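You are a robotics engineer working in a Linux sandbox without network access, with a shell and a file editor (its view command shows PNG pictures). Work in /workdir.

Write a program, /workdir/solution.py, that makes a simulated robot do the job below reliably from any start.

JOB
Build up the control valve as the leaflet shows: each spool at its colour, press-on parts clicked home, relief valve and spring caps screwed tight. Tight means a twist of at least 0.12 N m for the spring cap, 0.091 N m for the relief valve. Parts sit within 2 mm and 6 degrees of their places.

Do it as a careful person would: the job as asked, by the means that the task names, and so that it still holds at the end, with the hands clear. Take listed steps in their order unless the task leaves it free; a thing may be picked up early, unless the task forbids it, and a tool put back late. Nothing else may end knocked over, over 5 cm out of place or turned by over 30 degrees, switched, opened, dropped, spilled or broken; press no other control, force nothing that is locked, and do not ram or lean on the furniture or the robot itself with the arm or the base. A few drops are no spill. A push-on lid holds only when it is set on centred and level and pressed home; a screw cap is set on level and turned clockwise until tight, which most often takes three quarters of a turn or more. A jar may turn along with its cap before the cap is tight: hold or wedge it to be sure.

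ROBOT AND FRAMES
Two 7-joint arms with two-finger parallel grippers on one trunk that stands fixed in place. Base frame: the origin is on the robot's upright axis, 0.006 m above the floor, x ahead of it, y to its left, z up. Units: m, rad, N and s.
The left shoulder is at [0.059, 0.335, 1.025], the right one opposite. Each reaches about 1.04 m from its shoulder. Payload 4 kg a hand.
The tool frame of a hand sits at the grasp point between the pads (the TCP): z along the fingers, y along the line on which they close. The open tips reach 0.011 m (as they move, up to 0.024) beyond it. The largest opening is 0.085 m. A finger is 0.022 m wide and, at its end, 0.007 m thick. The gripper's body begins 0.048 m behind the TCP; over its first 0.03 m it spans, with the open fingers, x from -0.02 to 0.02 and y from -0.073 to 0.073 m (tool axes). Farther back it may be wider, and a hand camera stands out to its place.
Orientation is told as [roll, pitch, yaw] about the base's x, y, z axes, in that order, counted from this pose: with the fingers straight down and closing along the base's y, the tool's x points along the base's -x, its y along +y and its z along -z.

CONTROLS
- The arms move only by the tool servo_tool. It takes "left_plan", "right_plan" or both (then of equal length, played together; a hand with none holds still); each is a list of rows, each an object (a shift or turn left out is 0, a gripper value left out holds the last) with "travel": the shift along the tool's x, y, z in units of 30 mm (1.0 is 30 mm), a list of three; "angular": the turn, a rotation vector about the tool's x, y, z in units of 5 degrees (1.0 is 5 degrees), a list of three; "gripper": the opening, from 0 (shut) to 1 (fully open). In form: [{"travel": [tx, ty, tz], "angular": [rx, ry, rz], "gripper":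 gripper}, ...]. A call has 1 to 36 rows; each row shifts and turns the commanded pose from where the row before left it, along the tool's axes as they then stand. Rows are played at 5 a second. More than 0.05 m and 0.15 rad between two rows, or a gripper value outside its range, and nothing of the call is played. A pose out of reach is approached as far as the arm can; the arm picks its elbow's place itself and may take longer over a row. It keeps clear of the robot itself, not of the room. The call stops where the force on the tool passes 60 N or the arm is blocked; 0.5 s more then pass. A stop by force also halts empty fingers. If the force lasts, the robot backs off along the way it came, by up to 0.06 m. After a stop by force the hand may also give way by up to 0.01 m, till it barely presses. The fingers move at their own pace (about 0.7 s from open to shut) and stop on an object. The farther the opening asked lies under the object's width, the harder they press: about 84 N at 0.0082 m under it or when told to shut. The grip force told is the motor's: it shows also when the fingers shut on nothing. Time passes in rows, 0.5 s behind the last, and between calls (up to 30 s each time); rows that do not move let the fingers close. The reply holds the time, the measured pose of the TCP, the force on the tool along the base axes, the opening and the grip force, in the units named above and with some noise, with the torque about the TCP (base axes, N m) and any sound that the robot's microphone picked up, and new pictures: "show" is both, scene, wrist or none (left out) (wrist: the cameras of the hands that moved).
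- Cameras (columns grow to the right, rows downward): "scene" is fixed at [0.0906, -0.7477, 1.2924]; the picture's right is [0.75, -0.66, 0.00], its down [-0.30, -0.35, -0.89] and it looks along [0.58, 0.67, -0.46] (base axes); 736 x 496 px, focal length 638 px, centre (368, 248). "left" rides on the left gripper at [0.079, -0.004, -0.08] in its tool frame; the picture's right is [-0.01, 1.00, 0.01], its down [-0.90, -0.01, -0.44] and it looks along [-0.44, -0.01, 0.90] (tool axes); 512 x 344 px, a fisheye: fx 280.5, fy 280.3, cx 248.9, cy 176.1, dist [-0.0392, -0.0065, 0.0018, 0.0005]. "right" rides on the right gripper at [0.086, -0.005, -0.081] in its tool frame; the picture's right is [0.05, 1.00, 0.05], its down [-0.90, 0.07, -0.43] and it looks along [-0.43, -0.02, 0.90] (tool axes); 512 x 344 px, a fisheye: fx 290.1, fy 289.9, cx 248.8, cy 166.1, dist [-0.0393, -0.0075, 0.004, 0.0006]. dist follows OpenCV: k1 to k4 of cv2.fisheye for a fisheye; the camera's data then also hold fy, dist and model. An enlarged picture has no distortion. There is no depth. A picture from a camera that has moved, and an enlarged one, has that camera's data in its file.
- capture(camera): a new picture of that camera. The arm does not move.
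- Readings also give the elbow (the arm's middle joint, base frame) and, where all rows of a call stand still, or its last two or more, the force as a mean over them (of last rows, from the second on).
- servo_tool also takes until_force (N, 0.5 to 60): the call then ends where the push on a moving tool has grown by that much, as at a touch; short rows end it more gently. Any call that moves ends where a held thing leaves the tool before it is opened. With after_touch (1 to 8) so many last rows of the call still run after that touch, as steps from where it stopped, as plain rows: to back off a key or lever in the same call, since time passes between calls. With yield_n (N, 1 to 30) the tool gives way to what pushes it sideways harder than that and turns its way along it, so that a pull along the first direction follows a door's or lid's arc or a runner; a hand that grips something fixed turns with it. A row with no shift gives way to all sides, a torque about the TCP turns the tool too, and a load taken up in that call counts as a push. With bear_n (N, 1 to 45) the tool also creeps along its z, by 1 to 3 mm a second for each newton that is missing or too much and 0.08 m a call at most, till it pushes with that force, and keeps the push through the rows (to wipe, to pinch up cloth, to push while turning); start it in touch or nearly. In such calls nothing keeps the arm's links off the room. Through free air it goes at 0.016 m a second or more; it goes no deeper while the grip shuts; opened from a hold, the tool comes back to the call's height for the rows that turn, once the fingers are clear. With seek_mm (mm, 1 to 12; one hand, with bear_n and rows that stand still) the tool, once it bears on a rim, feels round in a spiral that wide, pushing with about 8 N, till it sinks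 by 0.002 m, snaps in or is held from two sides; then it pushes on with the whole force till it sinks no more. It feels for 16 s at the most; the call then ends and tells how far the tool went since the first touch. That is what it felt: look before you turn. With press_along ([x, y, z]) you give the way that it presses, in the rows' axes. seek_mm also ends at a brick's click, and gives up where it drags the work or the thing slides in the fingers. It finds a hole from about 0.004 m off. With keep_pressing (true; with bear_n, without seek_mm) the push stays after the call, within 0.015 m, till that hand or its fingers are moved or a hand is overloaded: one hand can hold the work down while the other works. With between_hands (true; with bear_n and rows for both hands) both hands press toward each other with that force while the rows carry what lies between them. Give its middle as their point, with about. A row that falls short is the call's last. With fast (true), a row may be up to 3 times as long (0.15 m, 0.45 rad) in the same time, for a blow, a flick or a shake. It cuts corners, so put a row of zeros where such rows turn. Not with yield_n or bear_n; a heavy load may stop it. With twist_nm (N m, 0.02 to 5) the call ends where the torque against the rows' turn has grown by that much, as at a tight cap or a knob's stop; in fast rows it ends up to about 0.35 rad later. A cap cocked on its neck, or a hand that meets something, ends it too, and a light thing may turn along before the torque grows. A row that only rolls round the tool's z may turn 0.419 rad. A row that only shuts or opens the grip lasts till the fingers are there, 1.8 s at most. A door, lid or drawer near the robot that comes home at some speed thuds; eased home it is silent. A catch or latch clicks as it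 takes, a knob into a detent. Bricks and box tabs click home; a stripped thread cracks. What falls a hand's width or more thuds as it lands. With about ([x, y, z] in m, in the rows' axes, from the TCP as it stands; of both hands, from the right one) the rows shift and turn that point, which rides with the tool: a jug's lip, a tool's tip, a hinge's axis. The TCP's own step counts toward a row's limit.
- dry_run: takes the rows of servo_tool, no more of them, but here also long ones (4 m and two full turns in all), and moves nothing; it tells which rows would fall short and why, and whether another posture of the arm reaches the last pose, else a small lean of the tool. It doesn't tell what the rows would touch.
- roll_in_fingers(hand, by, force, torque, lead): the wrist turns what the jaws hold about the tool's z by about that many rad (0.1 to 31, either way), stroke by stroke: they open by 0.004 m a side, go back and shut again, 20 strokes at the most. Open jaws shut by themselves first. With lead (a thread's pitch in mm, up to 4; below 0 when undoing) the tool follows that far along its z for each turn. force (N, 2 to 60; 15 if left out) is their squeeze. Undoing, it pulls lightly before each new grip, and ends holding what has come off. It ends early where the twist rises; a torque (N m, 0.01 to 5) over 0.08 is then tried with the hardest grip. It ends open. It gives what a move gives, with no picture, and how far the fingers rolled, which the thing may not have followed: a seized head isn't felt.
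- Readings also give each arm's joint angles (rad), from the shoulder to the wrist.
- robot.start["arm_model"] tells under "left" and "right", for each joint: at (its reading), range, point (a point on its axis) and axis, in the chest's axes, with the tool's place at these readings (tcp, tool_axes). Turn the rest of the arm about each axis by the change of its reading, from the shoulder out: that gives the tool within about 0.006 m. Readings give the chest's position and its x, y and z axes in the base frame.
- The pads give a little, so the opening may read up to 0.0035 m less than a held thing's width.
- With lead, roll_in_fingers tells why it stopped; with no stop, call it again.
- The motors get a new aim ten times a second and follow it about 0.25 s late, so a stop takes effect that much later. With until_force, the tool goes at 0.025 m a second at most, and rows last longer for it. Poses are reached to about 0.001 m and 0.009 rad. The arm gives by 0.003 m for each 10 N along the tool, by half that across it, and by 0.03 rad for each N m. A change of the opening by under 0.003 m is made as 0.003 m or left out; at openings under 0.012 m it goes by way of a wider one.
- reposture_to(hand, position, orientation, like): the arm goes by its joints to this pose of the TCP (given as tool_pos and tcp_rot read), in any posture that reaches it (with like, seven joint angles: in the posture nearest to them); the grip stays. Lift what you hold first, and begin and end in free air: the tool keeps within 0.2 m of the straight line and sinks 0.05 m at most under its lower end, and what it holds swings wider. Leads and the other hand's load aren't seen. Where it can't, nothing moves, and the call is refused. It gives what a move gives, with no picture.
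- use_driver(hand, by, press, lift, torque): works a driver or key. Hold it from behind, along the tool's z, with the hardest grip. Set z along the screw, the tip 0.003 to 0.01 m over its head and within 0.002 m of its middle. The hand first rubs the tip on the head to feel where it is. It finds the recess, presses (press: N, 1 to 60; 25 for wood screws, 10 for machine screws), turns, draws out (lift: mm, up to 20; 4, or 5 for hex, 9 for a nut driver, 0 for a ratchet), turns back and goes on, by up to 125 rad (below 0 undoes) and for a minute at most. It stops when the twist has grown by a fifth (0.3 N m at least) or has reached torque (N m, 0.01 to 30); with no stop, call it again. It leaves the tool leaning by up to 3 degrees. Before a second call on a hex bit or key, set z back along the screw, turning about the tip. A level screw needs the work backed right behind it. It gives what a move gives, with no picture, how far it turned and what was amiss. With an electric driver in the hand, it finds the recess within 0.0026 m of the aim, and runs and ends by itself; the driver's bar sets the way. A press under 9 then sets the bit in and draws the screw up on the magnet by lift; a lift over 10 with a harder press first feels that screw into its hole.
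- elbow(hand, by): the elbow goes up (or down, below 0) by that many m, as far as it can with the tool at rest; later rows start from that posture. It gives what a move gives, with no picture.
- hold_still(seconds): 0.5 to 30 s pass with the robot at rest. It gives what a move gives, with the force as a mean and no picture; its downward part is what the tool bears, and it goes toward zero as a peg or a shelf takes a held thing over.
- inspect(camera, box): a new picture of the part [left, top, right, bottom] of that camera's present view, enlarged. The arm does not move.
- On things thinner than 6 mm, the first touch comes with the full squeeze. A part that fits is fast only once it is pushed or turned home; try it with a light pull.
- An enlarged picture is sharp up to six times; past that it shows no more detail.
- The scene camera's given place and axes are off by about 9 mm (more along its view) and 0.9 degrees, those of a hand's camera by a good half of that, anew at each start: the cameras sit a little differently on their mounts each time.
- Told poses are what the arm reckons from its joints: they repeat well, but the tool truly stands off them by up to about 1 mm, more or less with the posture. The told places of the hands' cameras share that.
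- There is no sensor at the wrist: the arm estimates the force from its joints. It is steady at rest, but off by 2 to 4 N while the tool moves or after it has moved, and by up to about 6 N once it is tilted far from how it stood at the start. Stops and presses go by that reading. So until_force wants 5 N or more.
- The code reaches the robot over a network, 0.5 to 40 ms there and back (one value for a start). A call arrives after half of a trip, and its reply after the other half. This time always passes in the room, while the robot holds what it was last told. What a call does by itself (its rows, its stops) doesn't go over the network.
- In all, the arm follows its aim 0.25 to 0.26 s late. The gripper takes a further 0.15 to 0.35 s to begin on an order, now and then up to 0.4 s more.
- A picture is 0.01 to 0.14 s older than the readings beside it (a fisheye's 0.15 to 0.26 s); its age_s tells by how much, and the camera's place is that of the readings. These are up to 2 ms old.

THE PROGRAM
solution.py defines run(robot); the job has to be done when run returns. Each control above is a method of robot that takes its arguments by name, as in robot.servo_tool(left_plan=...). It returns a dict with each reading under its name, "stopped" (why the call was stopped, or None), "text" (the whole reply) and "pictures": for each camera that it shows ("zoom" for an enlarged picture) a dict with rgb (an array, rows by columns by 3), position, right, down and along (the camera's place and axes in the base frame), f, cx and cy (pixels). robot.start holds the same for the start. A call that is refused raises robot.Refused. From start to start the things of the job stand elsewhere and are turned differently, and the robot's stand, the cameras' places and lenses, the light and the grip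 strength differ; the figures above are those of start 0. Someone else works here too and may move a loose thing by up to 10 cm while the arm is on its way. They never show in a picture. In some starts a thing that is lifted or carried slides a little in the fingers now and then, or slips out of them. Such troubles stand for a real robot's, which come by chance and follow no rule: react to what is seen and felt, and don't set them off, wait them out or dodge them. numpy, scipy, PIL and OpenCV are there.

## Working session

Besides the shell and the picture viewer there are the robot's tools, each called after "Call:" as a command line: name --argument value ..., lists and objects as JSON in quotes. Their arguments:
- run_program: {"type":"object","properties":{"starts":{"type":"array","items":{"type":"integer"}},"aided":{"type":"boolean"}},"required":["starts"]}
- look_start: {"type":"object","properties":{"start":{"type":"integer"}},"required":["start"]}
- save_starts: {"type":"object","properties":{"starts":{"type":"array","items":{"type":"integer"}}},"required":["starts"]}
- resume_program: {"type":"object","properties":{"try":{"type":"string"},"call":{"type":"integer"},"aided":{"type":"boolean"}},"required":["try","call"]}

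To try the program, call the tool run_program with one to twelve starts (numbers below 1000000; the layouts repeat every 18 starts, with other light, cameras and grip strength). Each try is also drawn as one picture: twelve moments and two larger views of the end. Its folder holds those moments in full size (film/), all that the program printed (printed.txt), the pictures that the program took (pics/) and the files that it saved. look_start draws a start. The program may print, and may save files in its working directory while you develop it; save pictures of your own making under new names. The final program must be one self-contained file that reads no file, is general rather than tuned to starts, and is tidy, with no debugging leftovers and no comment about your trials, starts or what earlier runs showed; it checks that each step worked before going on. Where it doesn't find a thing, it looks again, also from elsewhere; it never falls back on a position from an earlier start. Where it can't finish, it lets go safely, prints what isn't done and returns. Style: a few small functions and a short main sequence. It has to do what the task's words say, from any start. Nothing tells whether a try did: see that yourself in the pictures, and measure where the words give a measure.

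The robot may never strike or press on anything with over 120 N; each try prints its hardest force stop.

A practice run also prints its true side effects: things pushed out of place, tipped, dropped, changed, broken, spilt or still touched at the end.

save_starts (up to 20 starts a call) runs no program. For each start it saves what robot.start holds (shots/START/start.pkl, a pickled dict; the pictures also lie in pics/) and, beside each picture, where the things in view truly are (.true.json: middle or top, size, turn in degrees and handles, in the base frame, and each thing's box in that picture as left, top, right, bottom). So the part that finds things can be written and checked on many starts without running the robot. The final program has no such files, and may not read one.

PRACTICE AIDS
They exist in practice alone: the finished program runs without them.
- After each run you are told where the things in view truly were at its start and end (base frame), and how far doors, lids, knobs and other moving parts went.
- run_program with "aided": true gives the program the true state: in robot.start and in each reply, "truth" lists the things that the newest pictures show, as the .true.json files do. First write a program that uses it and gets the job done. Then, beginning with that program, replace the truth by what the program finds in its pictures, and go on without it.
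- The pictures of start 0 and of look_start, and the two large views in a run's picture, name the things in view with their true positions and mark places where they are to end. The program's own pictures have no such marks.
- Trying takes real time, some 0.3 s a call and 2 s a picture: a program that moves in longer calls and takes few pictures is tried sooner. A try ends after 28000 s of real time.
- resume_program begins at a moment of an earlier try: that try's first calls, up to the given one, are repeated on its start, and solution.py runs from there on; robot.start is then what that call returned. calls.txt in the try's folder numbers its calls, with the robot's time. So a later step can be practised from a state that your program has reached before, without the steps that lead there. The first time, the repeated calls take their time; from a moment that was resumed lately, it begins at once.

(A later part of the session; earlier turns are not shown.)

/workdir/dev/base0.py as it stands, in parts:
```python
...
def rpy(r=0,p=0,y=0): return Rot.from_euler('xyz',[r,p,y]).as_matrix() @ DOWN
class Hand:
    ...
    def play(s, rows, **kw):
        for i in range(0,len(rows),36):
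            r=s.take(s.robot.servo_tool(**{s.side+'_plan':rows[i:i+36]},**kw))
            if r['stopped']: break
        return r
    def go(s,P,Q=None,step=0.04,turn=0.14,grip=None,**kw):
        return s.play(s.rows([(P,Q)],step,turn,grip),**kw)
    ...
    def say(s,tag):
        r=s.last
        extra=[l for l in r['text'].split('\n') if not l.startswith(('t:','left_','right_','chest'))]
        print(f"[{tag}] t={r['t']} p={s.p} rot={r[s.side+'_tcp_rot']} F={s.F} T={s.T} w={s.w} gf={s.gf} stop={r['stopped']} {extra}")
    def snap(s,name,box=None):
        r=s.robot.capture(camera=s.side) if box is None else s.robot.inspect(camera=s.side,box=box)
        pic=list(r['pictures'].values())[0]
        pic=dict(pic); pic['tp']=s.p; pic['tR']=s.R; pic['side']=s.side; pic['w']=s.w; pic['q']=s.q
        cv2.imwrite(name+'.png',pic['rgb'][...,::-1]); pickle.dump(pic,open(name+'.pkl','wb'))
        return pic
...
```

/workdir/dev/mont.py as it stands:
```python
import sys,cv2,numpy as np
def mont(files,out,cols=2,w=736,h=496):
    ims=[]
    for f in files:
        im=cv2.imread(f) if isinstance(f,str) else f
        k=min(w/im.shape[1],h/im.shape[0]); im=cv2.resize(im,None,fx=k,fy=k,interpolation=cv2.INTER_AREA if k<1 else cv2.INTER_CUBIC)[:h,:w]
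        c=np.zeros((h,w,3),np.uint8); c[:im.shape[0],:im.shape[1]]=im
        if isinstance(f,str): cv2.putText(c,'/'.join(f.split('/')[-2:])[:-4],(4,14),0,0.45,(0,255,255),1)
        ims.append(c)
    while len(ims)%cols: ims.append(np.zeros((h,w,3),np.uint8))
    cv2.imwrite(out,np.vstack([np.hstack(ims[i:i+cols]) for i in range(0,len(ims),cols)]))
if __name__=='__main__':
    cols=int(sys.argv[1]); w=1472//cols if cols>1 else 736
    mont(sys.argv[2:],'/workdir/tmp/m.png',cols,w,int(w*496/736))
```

Call:
run_program --starts '[0,13]'

```text
start 0: the program ran to its end; ended at 42 s after 30 calls; force stops 0; side effects: none; picture: runs/005_start0/film.png
truly, at the start (base frame, m): red-collared spool middle [0.706, 0.294, 0.799], turned -15.0 degrees; centring spring middle [0.739, 0.437, 0.746], turned -70.0 degrees; yellow-collared spool middle [0.713, 0.248, 0.799], turned 125.0 degrees; centring spring middle [0.493, -0.138, 0.746], turned -48.0 degrees; blue-collared spool middle [0.699, 0.339, 0.799], turned -85.0 degrees; centring spring middle [0.465, 0.14, 0.746], turned -126.0 degrees; port plug middle [0.641, 0.121, 0.745], turned 74.0 degrees; port plug middle [0.592, -0.326, 0.745], turned -153.0 degrees; relief valve middle [0.72, 0.202, 0.803], turned 56.0 degrees; tamper cap middle [0.496, -0.232, 0.744], turned 143.0 degrees; spool seal middle [0.579, -0.419, 0.739], turned 175.0 degrees; spool seal middle [0.58, 0.002, 0.739], turned 6.0 degrees; spool seal middle [0.537, 0.305, 0.739], turned -39.0 degrees; spring retainer middle [0.551, 0.088, 0.74], turned -62.0 degrees; spring retainer middle [0.491, 0.001, 0.74], turned 93.0 degrees; spring cap middle [0.749, -0.23, 0.751], turned -41.0 degrees
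truly, at the end (base frame, m): red-collared spool middle [0.706, 0.294, 0.799], turned -15.0 degrees; centring spring middle [0.739, 0.437, 0.746], turned -70.0 degrees; yellow-collared spool middle [0.713, 0.248, 0.799], turned 125.0 degrees; centring spring middle [0.493, -0.138, 0.746], turned -48.0 degrees; blue-collared spool middle [0.699, 0.339, 0.799], turned -85.0 degrees; centring spring middle [0.465, 0.14, 0.746], turned -126.0 degrees; port plug middle [0.641, 0.121, 0.745], turned 74.0 degrees; port plug middle [0.592, -0.326, 0.745], turned -153.0 degrees; relief valve middle [0.72, 0.202, 0.803], turned 56.0 degrees; tamper cap middle [0.496, -0.232, 0.744], turned 143.0 degrees; spool seal middle [0.579, -0.419, 0.739], turned 175.0 degrees; spool seal middle [0.58, 0.002, 0.739], turned 6.0 degrees; spool seal middle [0.537, 0.305, 0.739], turned -39.0 degrees; spring retainer middle [0.551, 0.088, 0.74], turned -62.0 degrees; spring retainer middle [0.491, 0.001, 0.74], turned 93.0 degrees; spring cap middle [0.749, -0.23, 0.751], turned -41.0 degrees
.0]"]
[-0.223  0.262  0.127  1.62  -0.236  0.691  3.061] 0.38452808297291635
[view] t=13.4 p=[ 0.8397 -0.4804  1.0805] rot=[0.346, -0.686, -0.613] F=[ 1.3 -3.4 -1.3] T=[ 0.15 -0.23  0.21] w=0.0853 gf=0.1 stop=None ["right joints allow a turn about the tool's z of: [6.283, -0.524]"]
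[-0.291  0.709 -0.143  0.995  0.01   0.693  2.868] 0.40218599400707766
[view] t=16.9 p=[ 0.8178 -0.0803  1.0791] rot=[0.146, -0.735, -0.049] F=[ 3.  -2.7  0.9] T=[-0.01  0.28  0.19] w=0.0853 gf=0.1 stop=None ["right joints allow a turn about the tool's z of: [6.283, -0.698]"]
[ 0.351  0.724 -0.044  0.953  0.248  0.742  2.656] 0.43635906498163285
[view] t=20.6 p=[ 0.6208 -0.079   1.0799] rot=[0.138, -0.586, -0.04] F=[ 0.6 -3.3  1. ] T=[0.09 0.03 0.07] w=0.0853 gf=0.0 stop=None ["right joints allow a turn about the tool's z of: [6.283, -1.047]"]
[ 0.487  0.347 -0.021  1.497  0.262  0.735  2.492] 0.30112897866553817
[park] t=24.9 p=[ 0.3488 -0.5788  1.0775] rot=[0.002, 0.005, -1.002] F=[-0.7 -0.4  0.9] T=[ 0.   -0.1  -0.04] w=0.0853 gf=0.1 stop=None ["right joints allow a turn about the tool's z of: [6.283, -0.175]"]
[-0.34   0.176  0.461  1.576 -0.082  1.412  2.948]
[view] t=28.5 p=[0.6205 0.4801 1.0797] rot=[-0.277, -0.541, 0.635] F=[-2.9  2.1  2.3] T=[-0.26 -0.07 -0.09] w=0.0853 gf=0.1 stop=None ["left joints allow a turn about the tool's z of: [1.047, -6.283]"]
[-0.443  0.267 -0.159  1.618 -0.093  0.668  2.944] 0.2595703017463585
[view] t=32.5 p=[0.8399 0.4801 1.0795] rot=[-0.335, -0.679, 0.601] F=[-0.2  2.5  0.1] T=[-0.27  0.08 -0.18] w=0.0853 gf=0.0 stop=None ["left joints allow a turn about the tool's z of: [0.524, -6.283]"]
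[-0.295  0.716 -0.154  0.979  0.024  0.71   2.866] 0.33977843094868726
[view] t=36.0 p=[0.8197 0.0796 1.0808] rot=[-0.154, -0.737, 0.064] F=[-1.5  1.8  1.9] T=[-0.1   0.11 -0.14] w=0.0853 gf=0.1 stop=None ["left joints allow a turn about the tool's z of: [0.698, -6.283]"]
[ 0.337  0.731 -0.082  0.942  0.297  0.75   2.618] 0.2750212406654106
[view] t=38.3 p=[0.6204 0.0808 1.0789] rot=[-0.143, -0.592, 0.042] F=[-2.   1.8  2.1] T=[-0.26 -0.03  0.01] w=0.0853 gf=0.1 stop=None ["left joints allow a turn about the tool's z of: [1.047, -6.283]"]
[ 0.44   0.344 -0.082  1.511  0.298  0.723  2.466] 0.43372341188316343
[park] t=41.8 p=[0.3511 0.5814 1.0808] rot=[-0.004, 0.0, 0.996] F=[-1.1  1.4 -0.2] T=[-0.31 -0.32  0.07] w=0.0853 gf=0.0 stop=None ["left joints allow a turn about the tool's z of: [0.175, -6.283]"]
[-0.349  0.178  0.454  1.562 -0.082  1.419  2.953]

start 13: the program ran to its end; ended at 48 s after 30 calls; force stops 0; side effects: none; picture: runs/005_start13/film.png
truly, at the start (base frame, m): blue-collared spool middle [0.472, 0.23, 0.813], turned 50.0 degrees; centring spring middle [0.39, 0.253, 0.754], turned -99.0 degrees; yellow-collared spool middle [0.476, 0.281, 0.813], turned -172.0 degrees; centring spring middle [0.467, -0.317, 0.754], turned -65.0 degrees; red-collared spool middle [0.481, 0.333, 0.813], turned -105.0 degrees; centring spring middle [0.517, -0.284, 0.754], turned 114.0 degrees; port plug middle [0.475, -0.25, 0.752], turned 86.0 degrees; port plug middle [0.369, -0.072, 0.752], turned -87.0 degrees; relief valve middle [0.467, 0.178, 0.817], turned -7.0 degrees; tamper cap middle [0.422, 0.085, 0.751], turned -78.0 degrees; spool seal middle [0.709, 0.358, 0.745], turned 83.0 degrees; spool seal middle [0.407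, -0.139, 0.745], turned 103.0 degrees; spool seal middle [0.408, -0.435, 0.745], turned -11.0 degrees; spring retainer middle [0.671, -0.222, 0.747], turned -144.0 degrees; spring retainer middle [0.407, 0.042, 0.747], turned 87.0 degrees; spring retainer middle [0.53, -0.539, 0.747], turned 84.0 degrees
truly, at the end (base frame, m): blue-collared spool middle [0.472, 0.23, 0.813], turned 50.0 degrees; centring spring middle [0.39, 0.253, 0.754], turned -99.0 degrees; yellow-collared spool middle [0.476, 0.281, 0.813], turned -172.0 degrees; centring spring middle [0.467, -0.317, 0.754], turned -65.0 degrees; red-collared spool middle [0.481, 0.333, 0.813], turned -105.0 degrees; centring spring middle [0.517, -0.284, 0.754], turned 114.0 degrees; port plug middle [0.475, -0.25, 0.752], turned 86.0 degrees; port plug middle [0.369, -0.072, 0.752], turned -87.0 degrees; relief valve middle [0.467, 0.178, 0.817], turned -7.0 degrees; tamper cap middle [0.422, 0.085, 0.751], turned -78.0 degrees; spool seal middle [0.709, 0.358, 0.745], turned 83.0 degrees; spool seal middle [0.407, -0.139, 0.745], turned 103.0 degrees; spool seal middle [0.408, -0.435, 0.745], turned -11.0 degrees; spring retainer middle [0.671, -0.222, 0.747], turned -144.0 degrees; spring retainer middle [0.407, 0.042, 0.747], turned 87.0 degrees; spring retainer middle [0.53, -0.539, 0.747], turned 84.0 degrees
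's z of: [6.283, -1.047]"]
[-0.606  0.284 -0.375  1.611  0.028  0.67   2.85 ] 0.21726406187082103
[view] t=15.7 p=[ 0.8394 -0.4796  1.08  ] rot=[0.338, -0.679, -0.605] F=[-0.9 -0.5  0.7] T=[-0.02  0.02  0.08] w=0.085 gf=0.1 stop=None ["right joints allow a turn about the tool's z of: [6.283, -0.524]"]
[-0.363  0.73  -0.316  0.977  0.204  0.716  2.761] 0.23679343671961056
[view] t=20.7 p=[ 0.8194 -0.0798  1.0785] rot=[0.148, -0.742, -0.056] F=[-1.8 -2.3  3.7] T=[0.15 0.17 0.19] w=0.085 gf=0.1 stop=None ["right joints allow a turn about the tool's z of: [6.283, -0.698]"]
[ 0.276  0.738 -0.223  0.953  0.447  0.754  2.545] 0.24639799303027282
[view] t=23.2 p=[ 0.62   -0.0808  1.0799] rot=[0.141, -0.586, -0.045] F=[ 0.7 -0.8  1.9] T=[0.09 0.33 0.  ] w=0.085 gf=0.1 stop=None ["right joints allow a turn about the tool's z of: [6.283, -1.047]"]
[ 0.302  0.36  -0.281  1.497  0.415  0.757  2.377] 0.25216628342840164
[park] t=26.7 p=[ 0.3521 -0.5808  1.0798] rot=[0.002, 0.007, -0.995] F=[-0.3 -1.2 -1. ] T=[ 0.16 -0.02  0.01] w=0.085 gf=0.1 stop=None ["right joints allow a turn about the tool's z of: [6.283, -0.175]"]
[-0.56   0.18   0.192  1.552 -0.038  1.421  2.902]
[view] t=32.6 p=[0.6203 0.4794 1.0802] rot=[-0.276, -0.54, 0.625] F=[ 0.8  1.6 -0.2] T=[-0.32  0.07 -0.32] w=0.085 gf=0.1 stop=None ["left joints allow a turn about the tool's z of: [1.047, -6.283]"]
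[-0.623  0.288 -0.396  1.609  0.037  0.672  2.847] 0.2981112329599809
[view] t=36.6 p=[0.8402 0.4811 1.0809] rot=[-0.342, -0.681, 0.611] F=[0.3 2.1 1. ] T=[-0.19  0.17 -0.47] w=0.085 gf=0.1 stop=None ["left joints allow a turn about the tool's z of: [0.524, -6.283]"]
[-0.37   0.733 -0.328  0.974  0.216  0.717  2.752] 0.2794532671221277
[view] t=41.6 p=[0.8194 0.0792 1.0789] rot=[-0.149, -0.737, 0.058] F=[ 0.   2.3 -0.8] T=[-0.45 -0.07 -0.32] w=0.085 gf=0.0 stop=None ["left joints allow a turn about the tool's z of: [0.698, -6.283]"]
[ 0.271  0.744 -0.244  0.941  0.463  0.771  2.536] 0.05394598716725585
[view] t=44.0 p=[0.6199 0.0805 1.0802] rot=[-0.145, -0.585, 0.04] F=[1.1 1.5 0.6] T=[-0.35  0.26 -0.23] w=0.085 gf=0.0 stop=None ["left joints allow a turn about the tool's z of: [1.047, -6.283]"]
[ 0.309  0.356 -0.265  1.499  0.396  0.752  2.398] 0.2315019972457417
[park] t=48.3 p=[0.3494 0.5794 1.0796] rot=[0.001, 0.0, 0.998] F=[-0.6 -1.  -0.7] T=[-0.01 -0.03  0.06] w=0.085 gf=0.0 stop=None ["left joints allow a turn about the tool's z of: [0.175, -6.283]"]
[-0.532  0.168  0.22   1.567 -0.035  1.41   2.899]
```

```bash
cd /workdir; d=$(ls -d runs/* | tail -1); cut -c1-200 $d/printed.txt; python3 -c "
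import sys; sys.path.insert(0,'dev')
from mont import mont
mont(['$d/v%d.png'%i for i in (0,3,7,4,1,2,6,5)],'tmp/m.png',4,400,400)"
```

```text
[park] t=3.7 p=[ 0.3506 -0.5797  1.0803] rot=[0.0, 0.002, -1.002] F=[-1.8 -1.3 -0.9] T=[ 0.24 -0.28 -0.04] w=0.085 gf=0.1 stop=None ["right joints allow a turn about the tool's z of: [5.934, -0.175]"]
[-0.862  0.183 -0.182  1.548  0.033  1.415  2.819]
[park] t=7.4 p=[0.3509 0.5788 1.0797] rot=[0.001, -0.002, 1.0] F=[-1.3  0.1 -0.6] T=[-0.22 -0.08  0.01] w=0.085 gf=0.1 stop=None ["left joints allow a turn about the tool's z of: [0.175, -5.934]"]
[-0.878  0.182 -0.206  1.553  0.038  1.41   2.81 ]
[view] t=13.2 p=[ 0.6202 -0.4786  1.0803] rot=[0.278, -0.539, -0.628] F=[-0.7 -1.5  0.9] T=[ 0.1  -0.12  0.19] w=0.085 gf=0.1 stop=None ["right joints allow a turn about the tool's z of: [6.283, -1.04
[-0.606  0.284 -0.375  1.611  0.028  0.67   2.85 ] 0.21726406187082103
[view] t=15.7 p=[ 0.8394 -0.4796  1.08  ] rot=[0.338, -0.679, -0.605] F=[-0.9 -0.5  0.7] T=[-0.02  0.02  0.08] w=0.085 gf=0.1 stop=None ["right joints allow a turn about the tool's z of: [6.283, -0.52
[-0.363  0.73  -0.316  0.977  0.204  0.716  2.761] 0.23679343671961056
[view] t=20.7 p=[ 0.8194 -0.0798  1.0785] rot=[0.148, -0.742, -0.056] F=[-1.8 -2.3  3.7] T=[0.15 0.17 0.19] w=0.085 gf=0.1 stop=None ["right joints allow a turn about the tool's z of: [6.283, -0.698]"
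[ 0.276  0.738 -0.223  0.953  0.447  0.754  2.545] 0.24639799303027282
[view] t=23.2 p=[ 0.62   -0.0808  1.0799] rot=[0.141, -0.586, -0.045] F=[ 0.7 -0.8  1.9] T=[0.09 0.33 0.  ] w=0.085 gf=0.1 stop=None ["right joints allow a turn about the tool's z of: [6.283, -1.047]"
[ 0.302  0.36  -0.281  1.497  0.415  0.757  2.377] 0.25216628342840164
[park] t=26.7 p=[ 0.3521 -0.5808  1.0798] rot=[0.002, 0.007, -0.995] F=[-0.3 -1.2 -1. ] T=[ 0.16 -0.02  0.01] w=0.085 gf=0.1 stop=None ["right joints allow a turn about the tool's z of: [6.283, -0.175
[-0.56   0.18   0.192  1.552 -0.038  1.421  2.902]
[view] t=32.6 p=[0.6203 0.4794 1.0802] rot=[-0.276, -0.54, 0.625] F=[ 0.8  1.6 -0.2] T=[-0.32  0.07 -0.32] w=0.085 gf=0.1 stop=None ["left joints allow a turn about the tool's z of: [1.047, -6.283]"]
[-0.623  0.288 -0.396  1.609  0.037  0.672  2.847] 0.2981112329599809
[view] t=36.6 p=[0.8402 0.4811 1.0809] rot=[-0.342, -0.681, 0.611] F=[0.3 2.1 1. ] T=[-0.19  0.17 -0.47] w=0.085 gf=0.1 stop=None ["left joints allow a turn about the tool's z of: [0.524, -6.283]"]
[-0.37   0.733 -0.328  0.974  0.216  0.717  2.752] 0.2794532671221277
[view] t=41.6 p=[0.8194 0.0792 1.0789] rot=[-0.149, -0.737, 0.058] F=[ 0.   2.3 -0.8] T=[-0.45 -0.07 -0.32] w=0.085 gf=0.0 stop=None ["left joints allow a turn about the tool's z of: [0.698, -6.283]"]
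[ 0.271  0.744 -0.244  0.941  0.463  0.771  2.536] 0.05394598716725585
[view] t=44.0 p=[0.6199 0.0805 1.0802] rot=[-0.145, -0.585, 0.04] F=[1.1 1.5 0.6] T=[-0.35  0.26 -0.23] w=0.085 gf=0.0 stop=None ["left joints allow a turn about the tool's z of: [1.047, -6.283]"]
[ 0.309  0.356 -0.265  1.499  0.396  0.752  2.398] 0.2315019972457417
[park] t=48.3 p=[0.3494 0.5794 1.0796] rot=[0.001, 0.0, 0.998] F=[-0.6 -1.  -0.7] T=[-0.01 -0.03  0.06] w=0.085 gf=0.0 stop=None ["left joints allow a turn about the tool's z of: [0.175, -6.283]"]
[-0.532  0.168  0.22   1.567 -0.035  1.41   2.899]
```

View /workdir/tmp/m.png

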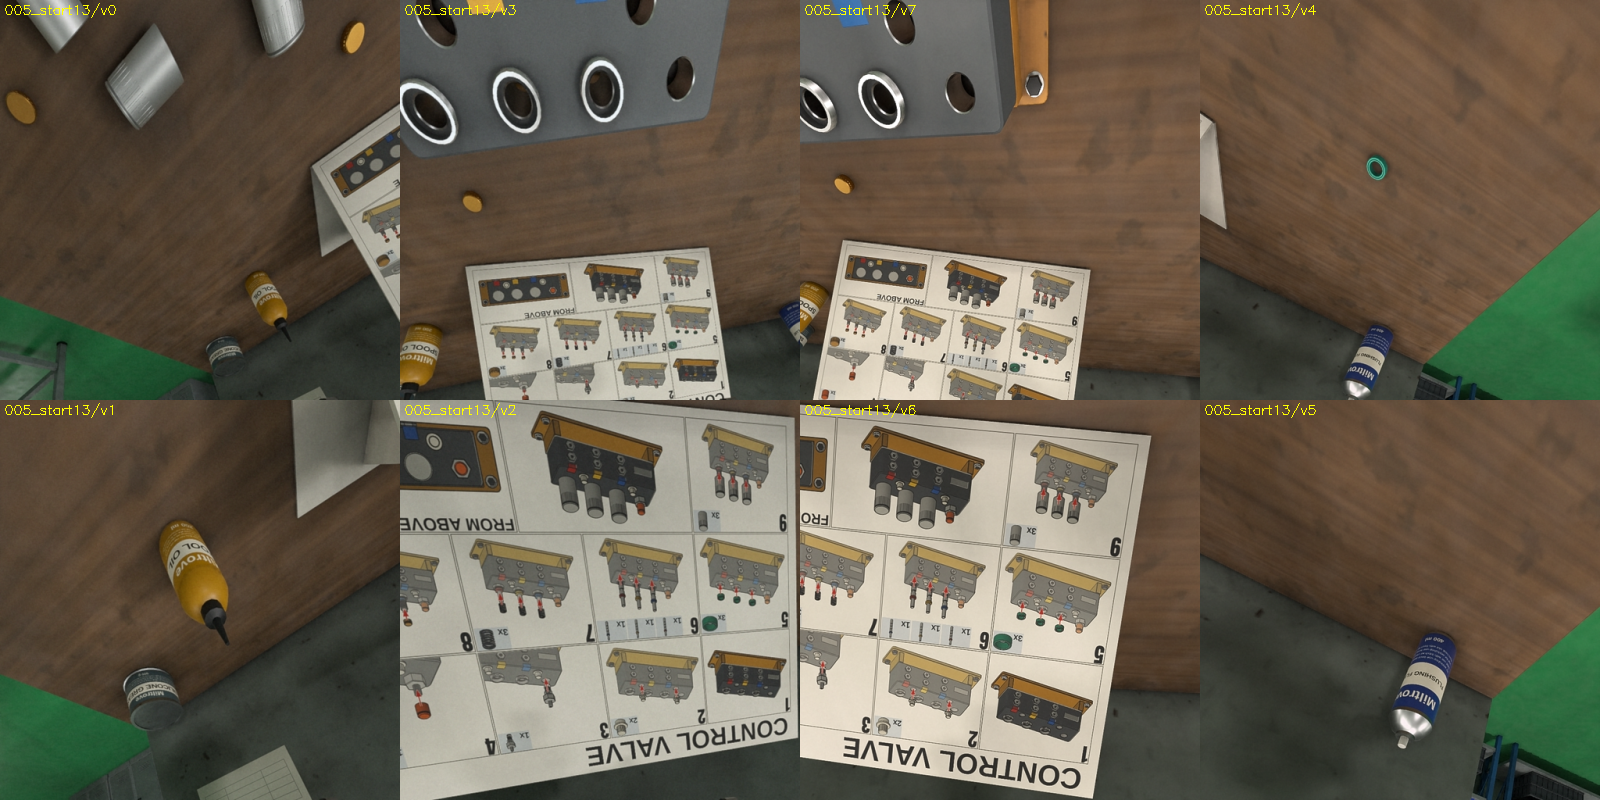

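```bash
cd /workdir && cat >> dev/base0.py <<'EOF'
import builtins
def print(*a):
    with open('log.txt','a') as f: builtins.print(*a,file=f)
EOF
sed -i "s/'left_','right_','chest'/'left_','right_','chest','left joints','right joints'/" dev/base0.py
cat dev/base0.py > solution.py; cat >> solution.py <<'EOF'
def run(robot):
    n=0
    H=Hand(robot,'left'); H.go([0.35,0.58,1.08],rpy(0,0,1.1))
    for side,sg in (('right',-1),('left',1)):
        H=Hand(robot,side); H.play([{}])
        for x,y,yaw in ((0.52,0.46,0.55),(0.52,0.12,0),(0.65,0.12,3.1),(0.66,0.46,3.1)):
            H.go([x,sg*y,1.05],rpy(0,0,sg*yaw)); H.say('view'); print(H.q)
            p=H.snap(f'v{n}',[85,0,413,90]); n+=1; print(p['f'],p['cx'],p['cy'])
        if sg<0: H.go([0.35,sg*0.58,1.08],rpy(0,0,sg*2.0))
    pickle.dump(robot.start,open('start.pkl','wb'))
EOF
```

```text
(no output)
```

Call:
run_program --starts '[0,13]'

```text
start 0: the program ran to its end; ended at 34 s after 20 calls; force stops 0; side effects: none; picture: runs/006_start0/film.png
truly, at the start (base frame, m): red-collared spool middle [0.706, 0.294, 0.799], turned -15.0 degrees; centring spring middle [0.739, 0.437, 0.746], turned -70.0 degrees; yellow-collared spool middle [0.713, 0.248, 0.799], turned 125.0 degrees; centring spring middle [0.493, -0.138, 0.746], turned -48.0 degrees; blue-collared spool middle [0.699, 0.339, 0.799], turned -85.0 degrees; centring spring middle [0.465, 0.14, 0.746], turned -126.0 degrees; port plug middle [0.641, 0.121, 0.745], turned 74.0 degrees; port plug middle [0.592, -0.326, 0.745], turned -153.0 degrees; relief valve middle [0.72, 0.202, 0.803], turned 56.0 degrees; tamper cap middle [0.496, -0.232, 0.744], turned 143.0 degrees; spool seal middle [0.579, -0.419, 0.739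], turned 175.0 degrees; spool seal middle [0.58, 0.002, 0.739], turned 6.0 degrees; spool seal middle [0.537, 0.305, 0.739], turned -39.0 degrees; spring retainer middle [0.551, 0.088, 0.74], turned -62.0 degrees; spring retainer middle [0.491, 0.001, 0.74], turned 93.0 degrees; spring cap middle [0.749, -0.23, 0.751], turned -41.0 degrees
truly, at the end (base frame, m): red-collared spool middle [0.706, 0.294, 0.799], turned -15.0 degrees; centring spring middle [0.739, 0.437, 0.746], turned -70.0 degrees; yellow-collared spool middle [0.713, 0.248, 0.799], turned 125.0 degrees; centring spring middle [0.493, -0.138, 0.746], turned -48.0 degrees; blue-collared spool middle [0.699, 0.339, 0.799], turned -85.0 degrees; centring spring middle [0.465, 0.14, 0.746], turned -126.0 degrees; port plug middle [0.641, 0.121, 0.745], turned 74.0 degrees; port plug middle [0.592, -0.326, 0.745], turned -153.0 degrees; relief valve middle [0.72, 0.202, 0.803], turned 56.0 degrees; tamper cap middle [0.496, -0.232, 0.744], turned 143.0 degrees; spool seal middle [0.579, -0.419, 0.739], turned 175.0 degrees; spool seal middle [0.58, 0.002, 0.739], turned 6.0 degrees; spool seal middle [0.537, 0.305, 0.739], turned -39.0 degrees; spring retainer middle [0.551, 0.088, 0.74], turned -62.0 degrees; spring retainer middle [0.491, 0.001, 0.74], turned 93.0 degrees; spring cap middle [0.749, -0.23, 0.751], turned -41.0 degrees

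start 13: the program ran to its end; ended at 35 s after 20 calls; force stops 0; side effects: none; picture: runs/006_start13/film.png
truly, at the start (base frame, m): blue-collared spool middle [0.472, 0.23, 0.813], turned 50.0 degrees; centring spring middle [0.39, 0.253, 0.754], turned -99.0 degrees; yellow-collared spool middle [0.476, 0.281, 0.813], turned -172.0 degrees; centring spring middle [0.467, -0.317, 0.754], turned -65.0 degrees; red-collared spool middle [0.481, 0.333, 0.813], turned -105.0 degrees; centring spring middle [0.517, -0.284, 0.754], turned 114.0 degrees; port plug middle [0.475, -0.25, 0.752], turned 86.0 degrees; port plug middle [0.369, -0.072, 0.752], turned -87.0 degrees; relief valve middle [0.467, 0.178, 0.817], turned -7.0 degrees; tamper cap middle [0.422, 0.085, 0.751], turned -78.0 degrees; spool seal middle [0.709, 0.358, 0.745], turned 83.0 degrees; spool seal middle [0.407, -0.139, 0.745], turned 103.0 degrees; spool seal middle [0.408, -0.435, 0.745], turned -11.0 degrees; spring retainer middle [0.671, -0.222, 0.747], turned -144.0 degrees; spring retainer middle [0.407, 0.042, 0.747], turned 87.0 degrees; spring retainer middle [0.53, -0.539, 0.747], turned 84.0 degrees
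truly, at the end (base frame, m): blue-collared spool middle [0.472, 0.23, 0.813], turned 50.0 degrees; centring spring middle [0.39, 0.253, 0.754], turned -99.0 degrees; yellow-collared spool middle [0.476, 0.281, 0.813], turned -172.0 degrees; centring spring middle [0.467, -0.317, 0.754], turned -65.0 degrees; red-collared spool middle [0.481, 0.333, 0.813], turned -105.0 degrees; centring spring middle [0.517, -0.284, 0.754], turned 114.0 degrees; port plug middle [0.475, -0.25, 0.752], turned 86.0 degrees; port plug middle [0.369, -0.072, 0.752], turned -87.0 degrees; relief valve middle [0.467, 0.178, 0.817], turned -7.0 degrees; tamper cap middle [0.422, 0.085, 0.751], turned -78.0 degrees; spool seal middle [0.709, 0.358, 0.745], turned 83.0 degrees; spool seal middle [0.407, -0.139, 0.745], turned 103.0 degrees; spool seal middle [0.408, -0.435, 0.745], turned -11.0 degrees; spring retainer middle [0.671, -0.222, 0.747], turned -144.0 degrees; spring retainer middle [0.407, 0.042, 0.747], turned 87.0 degrees; spring retainer middle [0.53, -0.539, 0.747], turned 84.0 degrees
```

```bash
cd /workdir; d=$(ls -d runs/* | tail -1); cut -c1-200 $d/log.txt | head -12; python3 -c "
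import sys,glob; sys.path.insert(0,'dev')
from mont import mont
mont([d+'/v%d.png'%i for d in sorted(glob.glob('runs/*'))[-2:] for i in (0,1,5,4,7,6,2,3)],'tmp/m.png',4,400,400)"
```

```text
[view] t=7.5 p=[ 0.5206 -0.4593  1.0509] rot=[-0.002, 0.0, -0.548] F=[-1.2 -1.3  0.2] T=[ 0.26 -0.15  0.08] w=0.085 gf=0.0 stop=None []
[-0.569  0.456 -0.476  1.307  0.208  1.429  2.697]
288.9 298.6 446.4
[view] t=10.6 p=[ 0.5198 -0.1215  1.0505] rot=[-0.002, 0.002, 0.002] F=[-1.6  1.9 -1.9] T=[-0.27 -0.26  0.04] w=0.085 gf=0.0 stop=None []
[ 0.068  0.559 -0.658  1.199  0.332  1.492  2.468]
288.9 298.6 446.4
[view] t=15.8 p=[ 0.6504 -0.1201  1.0498] rot=[-0.002, 0.0, -3.105] F=[ 0.   2.3 -0.4] T=[-0.34  0.1   0.03] w=0.085 gf=0.1 stop=None []
[ 0.347  0.855  0.031  0.529 -0.026  1.758 -0.293]
288.9 298.6 446.4
[view] t=18.1 p=[ 0.6596 -0.4608  1.0498] rot=[-0.007, 0.003, -3.094] F=[ 0.   0.3 -0.4] T=[-0.06  0.14  0.02] w=0.085 gf=0.0 stop=None []
[-0.211  0.798  0.031  0.642 -0.03   1.698  0.276]
288.9 298.6 446.4
```

View /workdir/tmp/m.png

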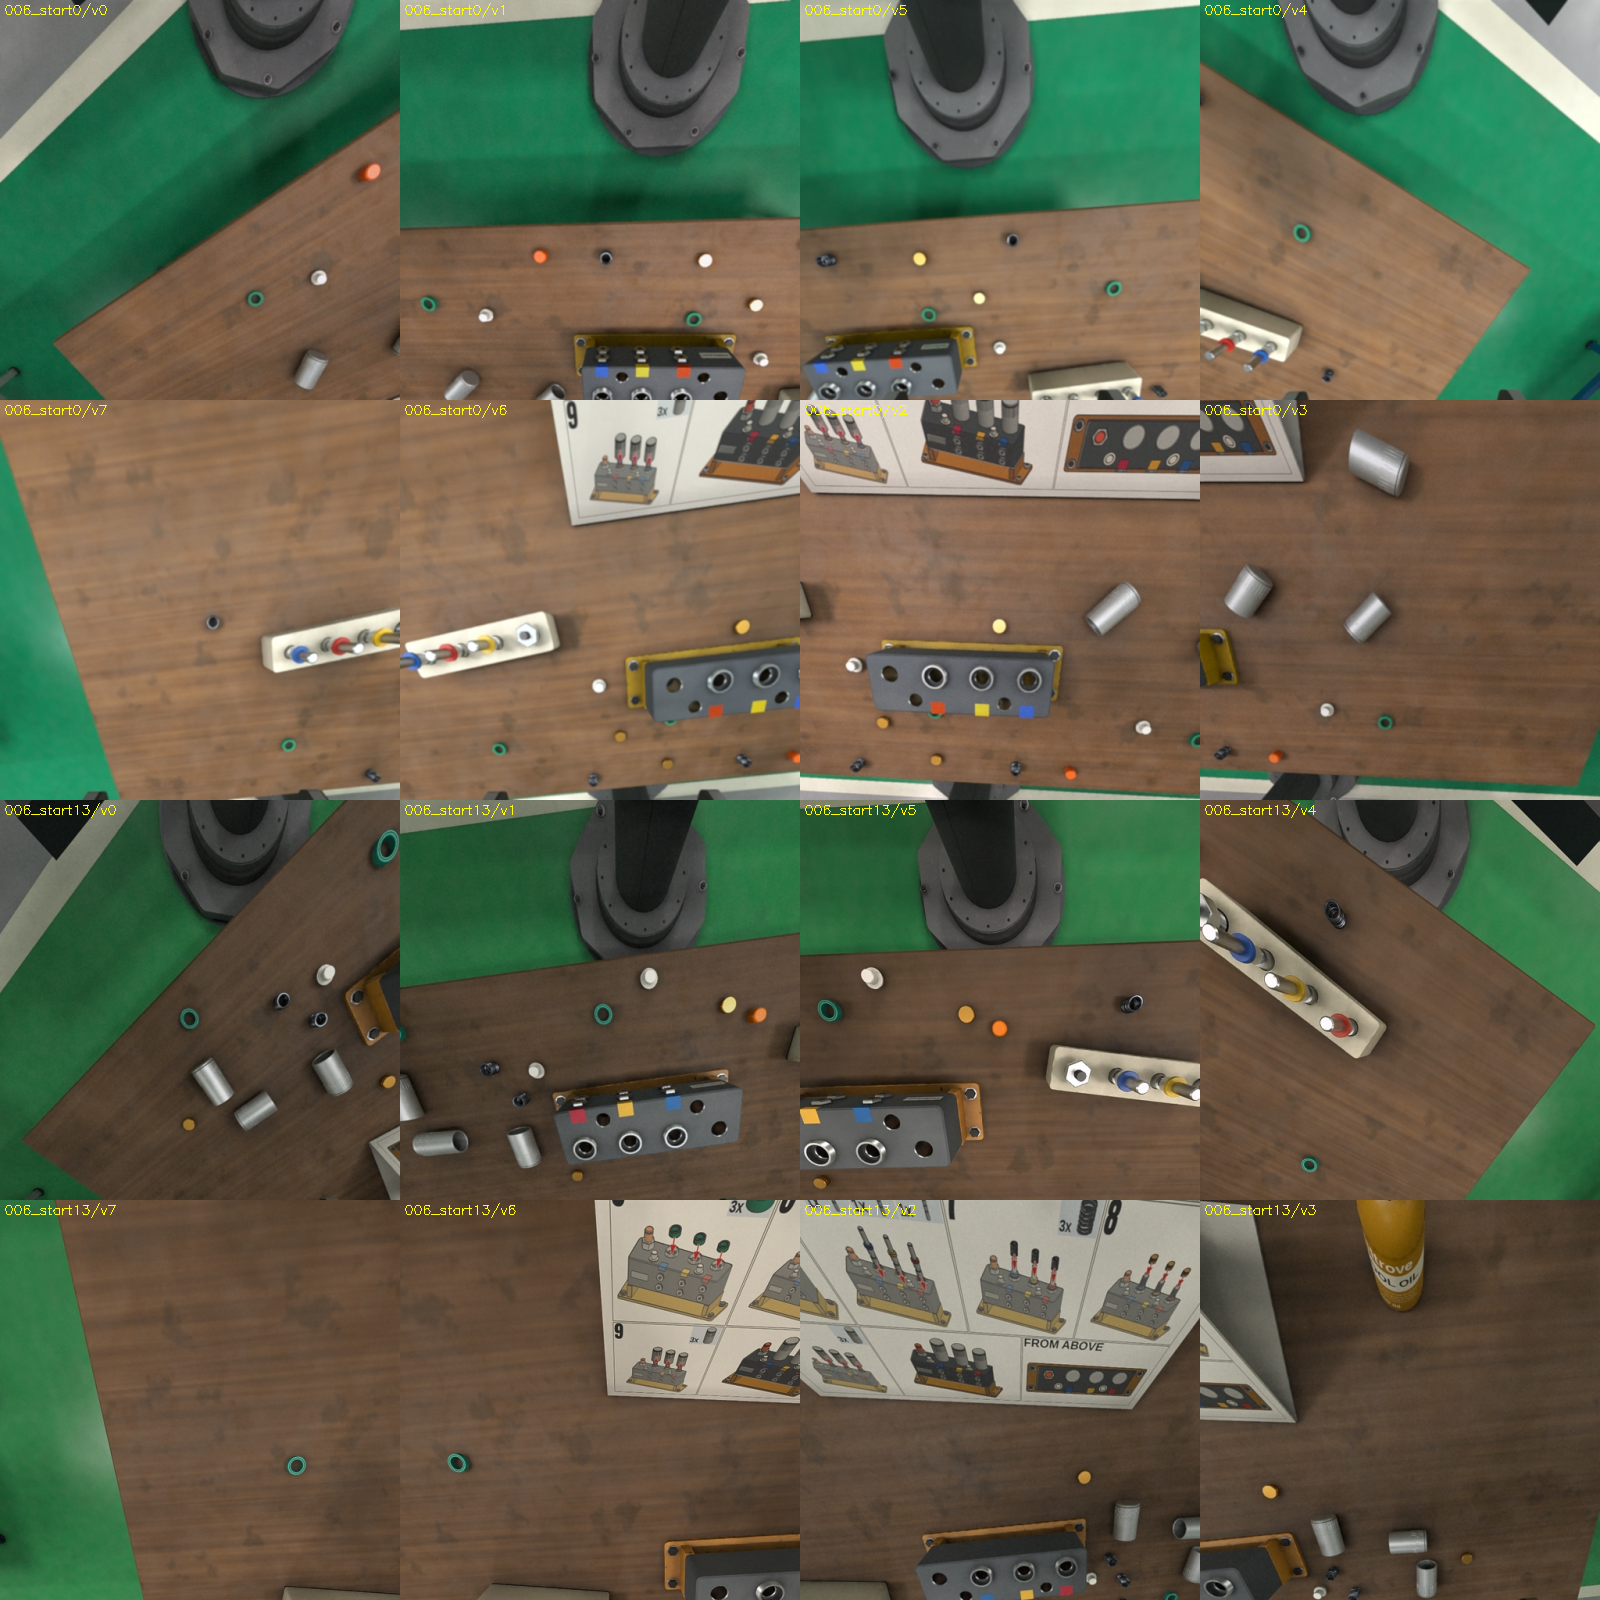

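```bash
cd /workdir && cat dev/base0.py > solution.py; cat >> solution.py <<'EOF'
def run(robot):
    n=0
    H=Hand(robot,'left'); H.go([0.35,0.58,1.08],rpy(0,0,1.3))
    for side,sg in (('right',-1),('left',1)):
        H=Hand(robot,side); H.play([{}])
        for x,y,yaw in ((0.56,0.44,0.6),(0.56,0.08,0),(0.64,0.10,3.1),(0.64,0.42,3.1)):
            H.go([x,sg*y,1.05],rpy(0,0,sg*yaw)); H.say('view'); print(H.q)
            p=H.snap(f'v{n}',[85,0,413,90]); n+=1; print(p['f'],p['cx'],p['cy'])
        if sg<0: H.go([0.35,sg*0.58,1.08],rpy(0,0,sg*2.0))
    pickle.dump(robot.start,open('start.pkl','wb'))
EOF
cat > tmp/t1.py <<'EOF'
import pickle,numpy as np,cv2
def load(f): return pickle.load(open(f,'rb'))
def rect(p,z,x0,x1,y0,y1,res):
    A=np.array([p['right'],p['down'],p['along']]); K=np.array([[p['f'],0,p['cx']],[0,p['f'],p['cy']],[0,0,1]])
    H=K@A@np.c_[[0,-res,0],[-res,0,0],np.array([x1,y1,z])-p['position']]
    return cv2.warpPerspective(p['rgb'],H,(int((y1-y0)/res),int((x1-x0)/res)),flags=cv2.WARP_INVERSE_MAP|cv2.INTER_CUBIC)[...,::-1]
ims=[rect(load(f),0.83,0.6,0.72,-0.18,0.1,0.0002) for f in ['runs/004_start0/a2.pkl','runs/006_start0/v2.pkl']]
cv2.imwrite('tmp/m.png',np.vstack(ims))
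EOF
python3 tmp/t1.py
```

```text
(no output)
```

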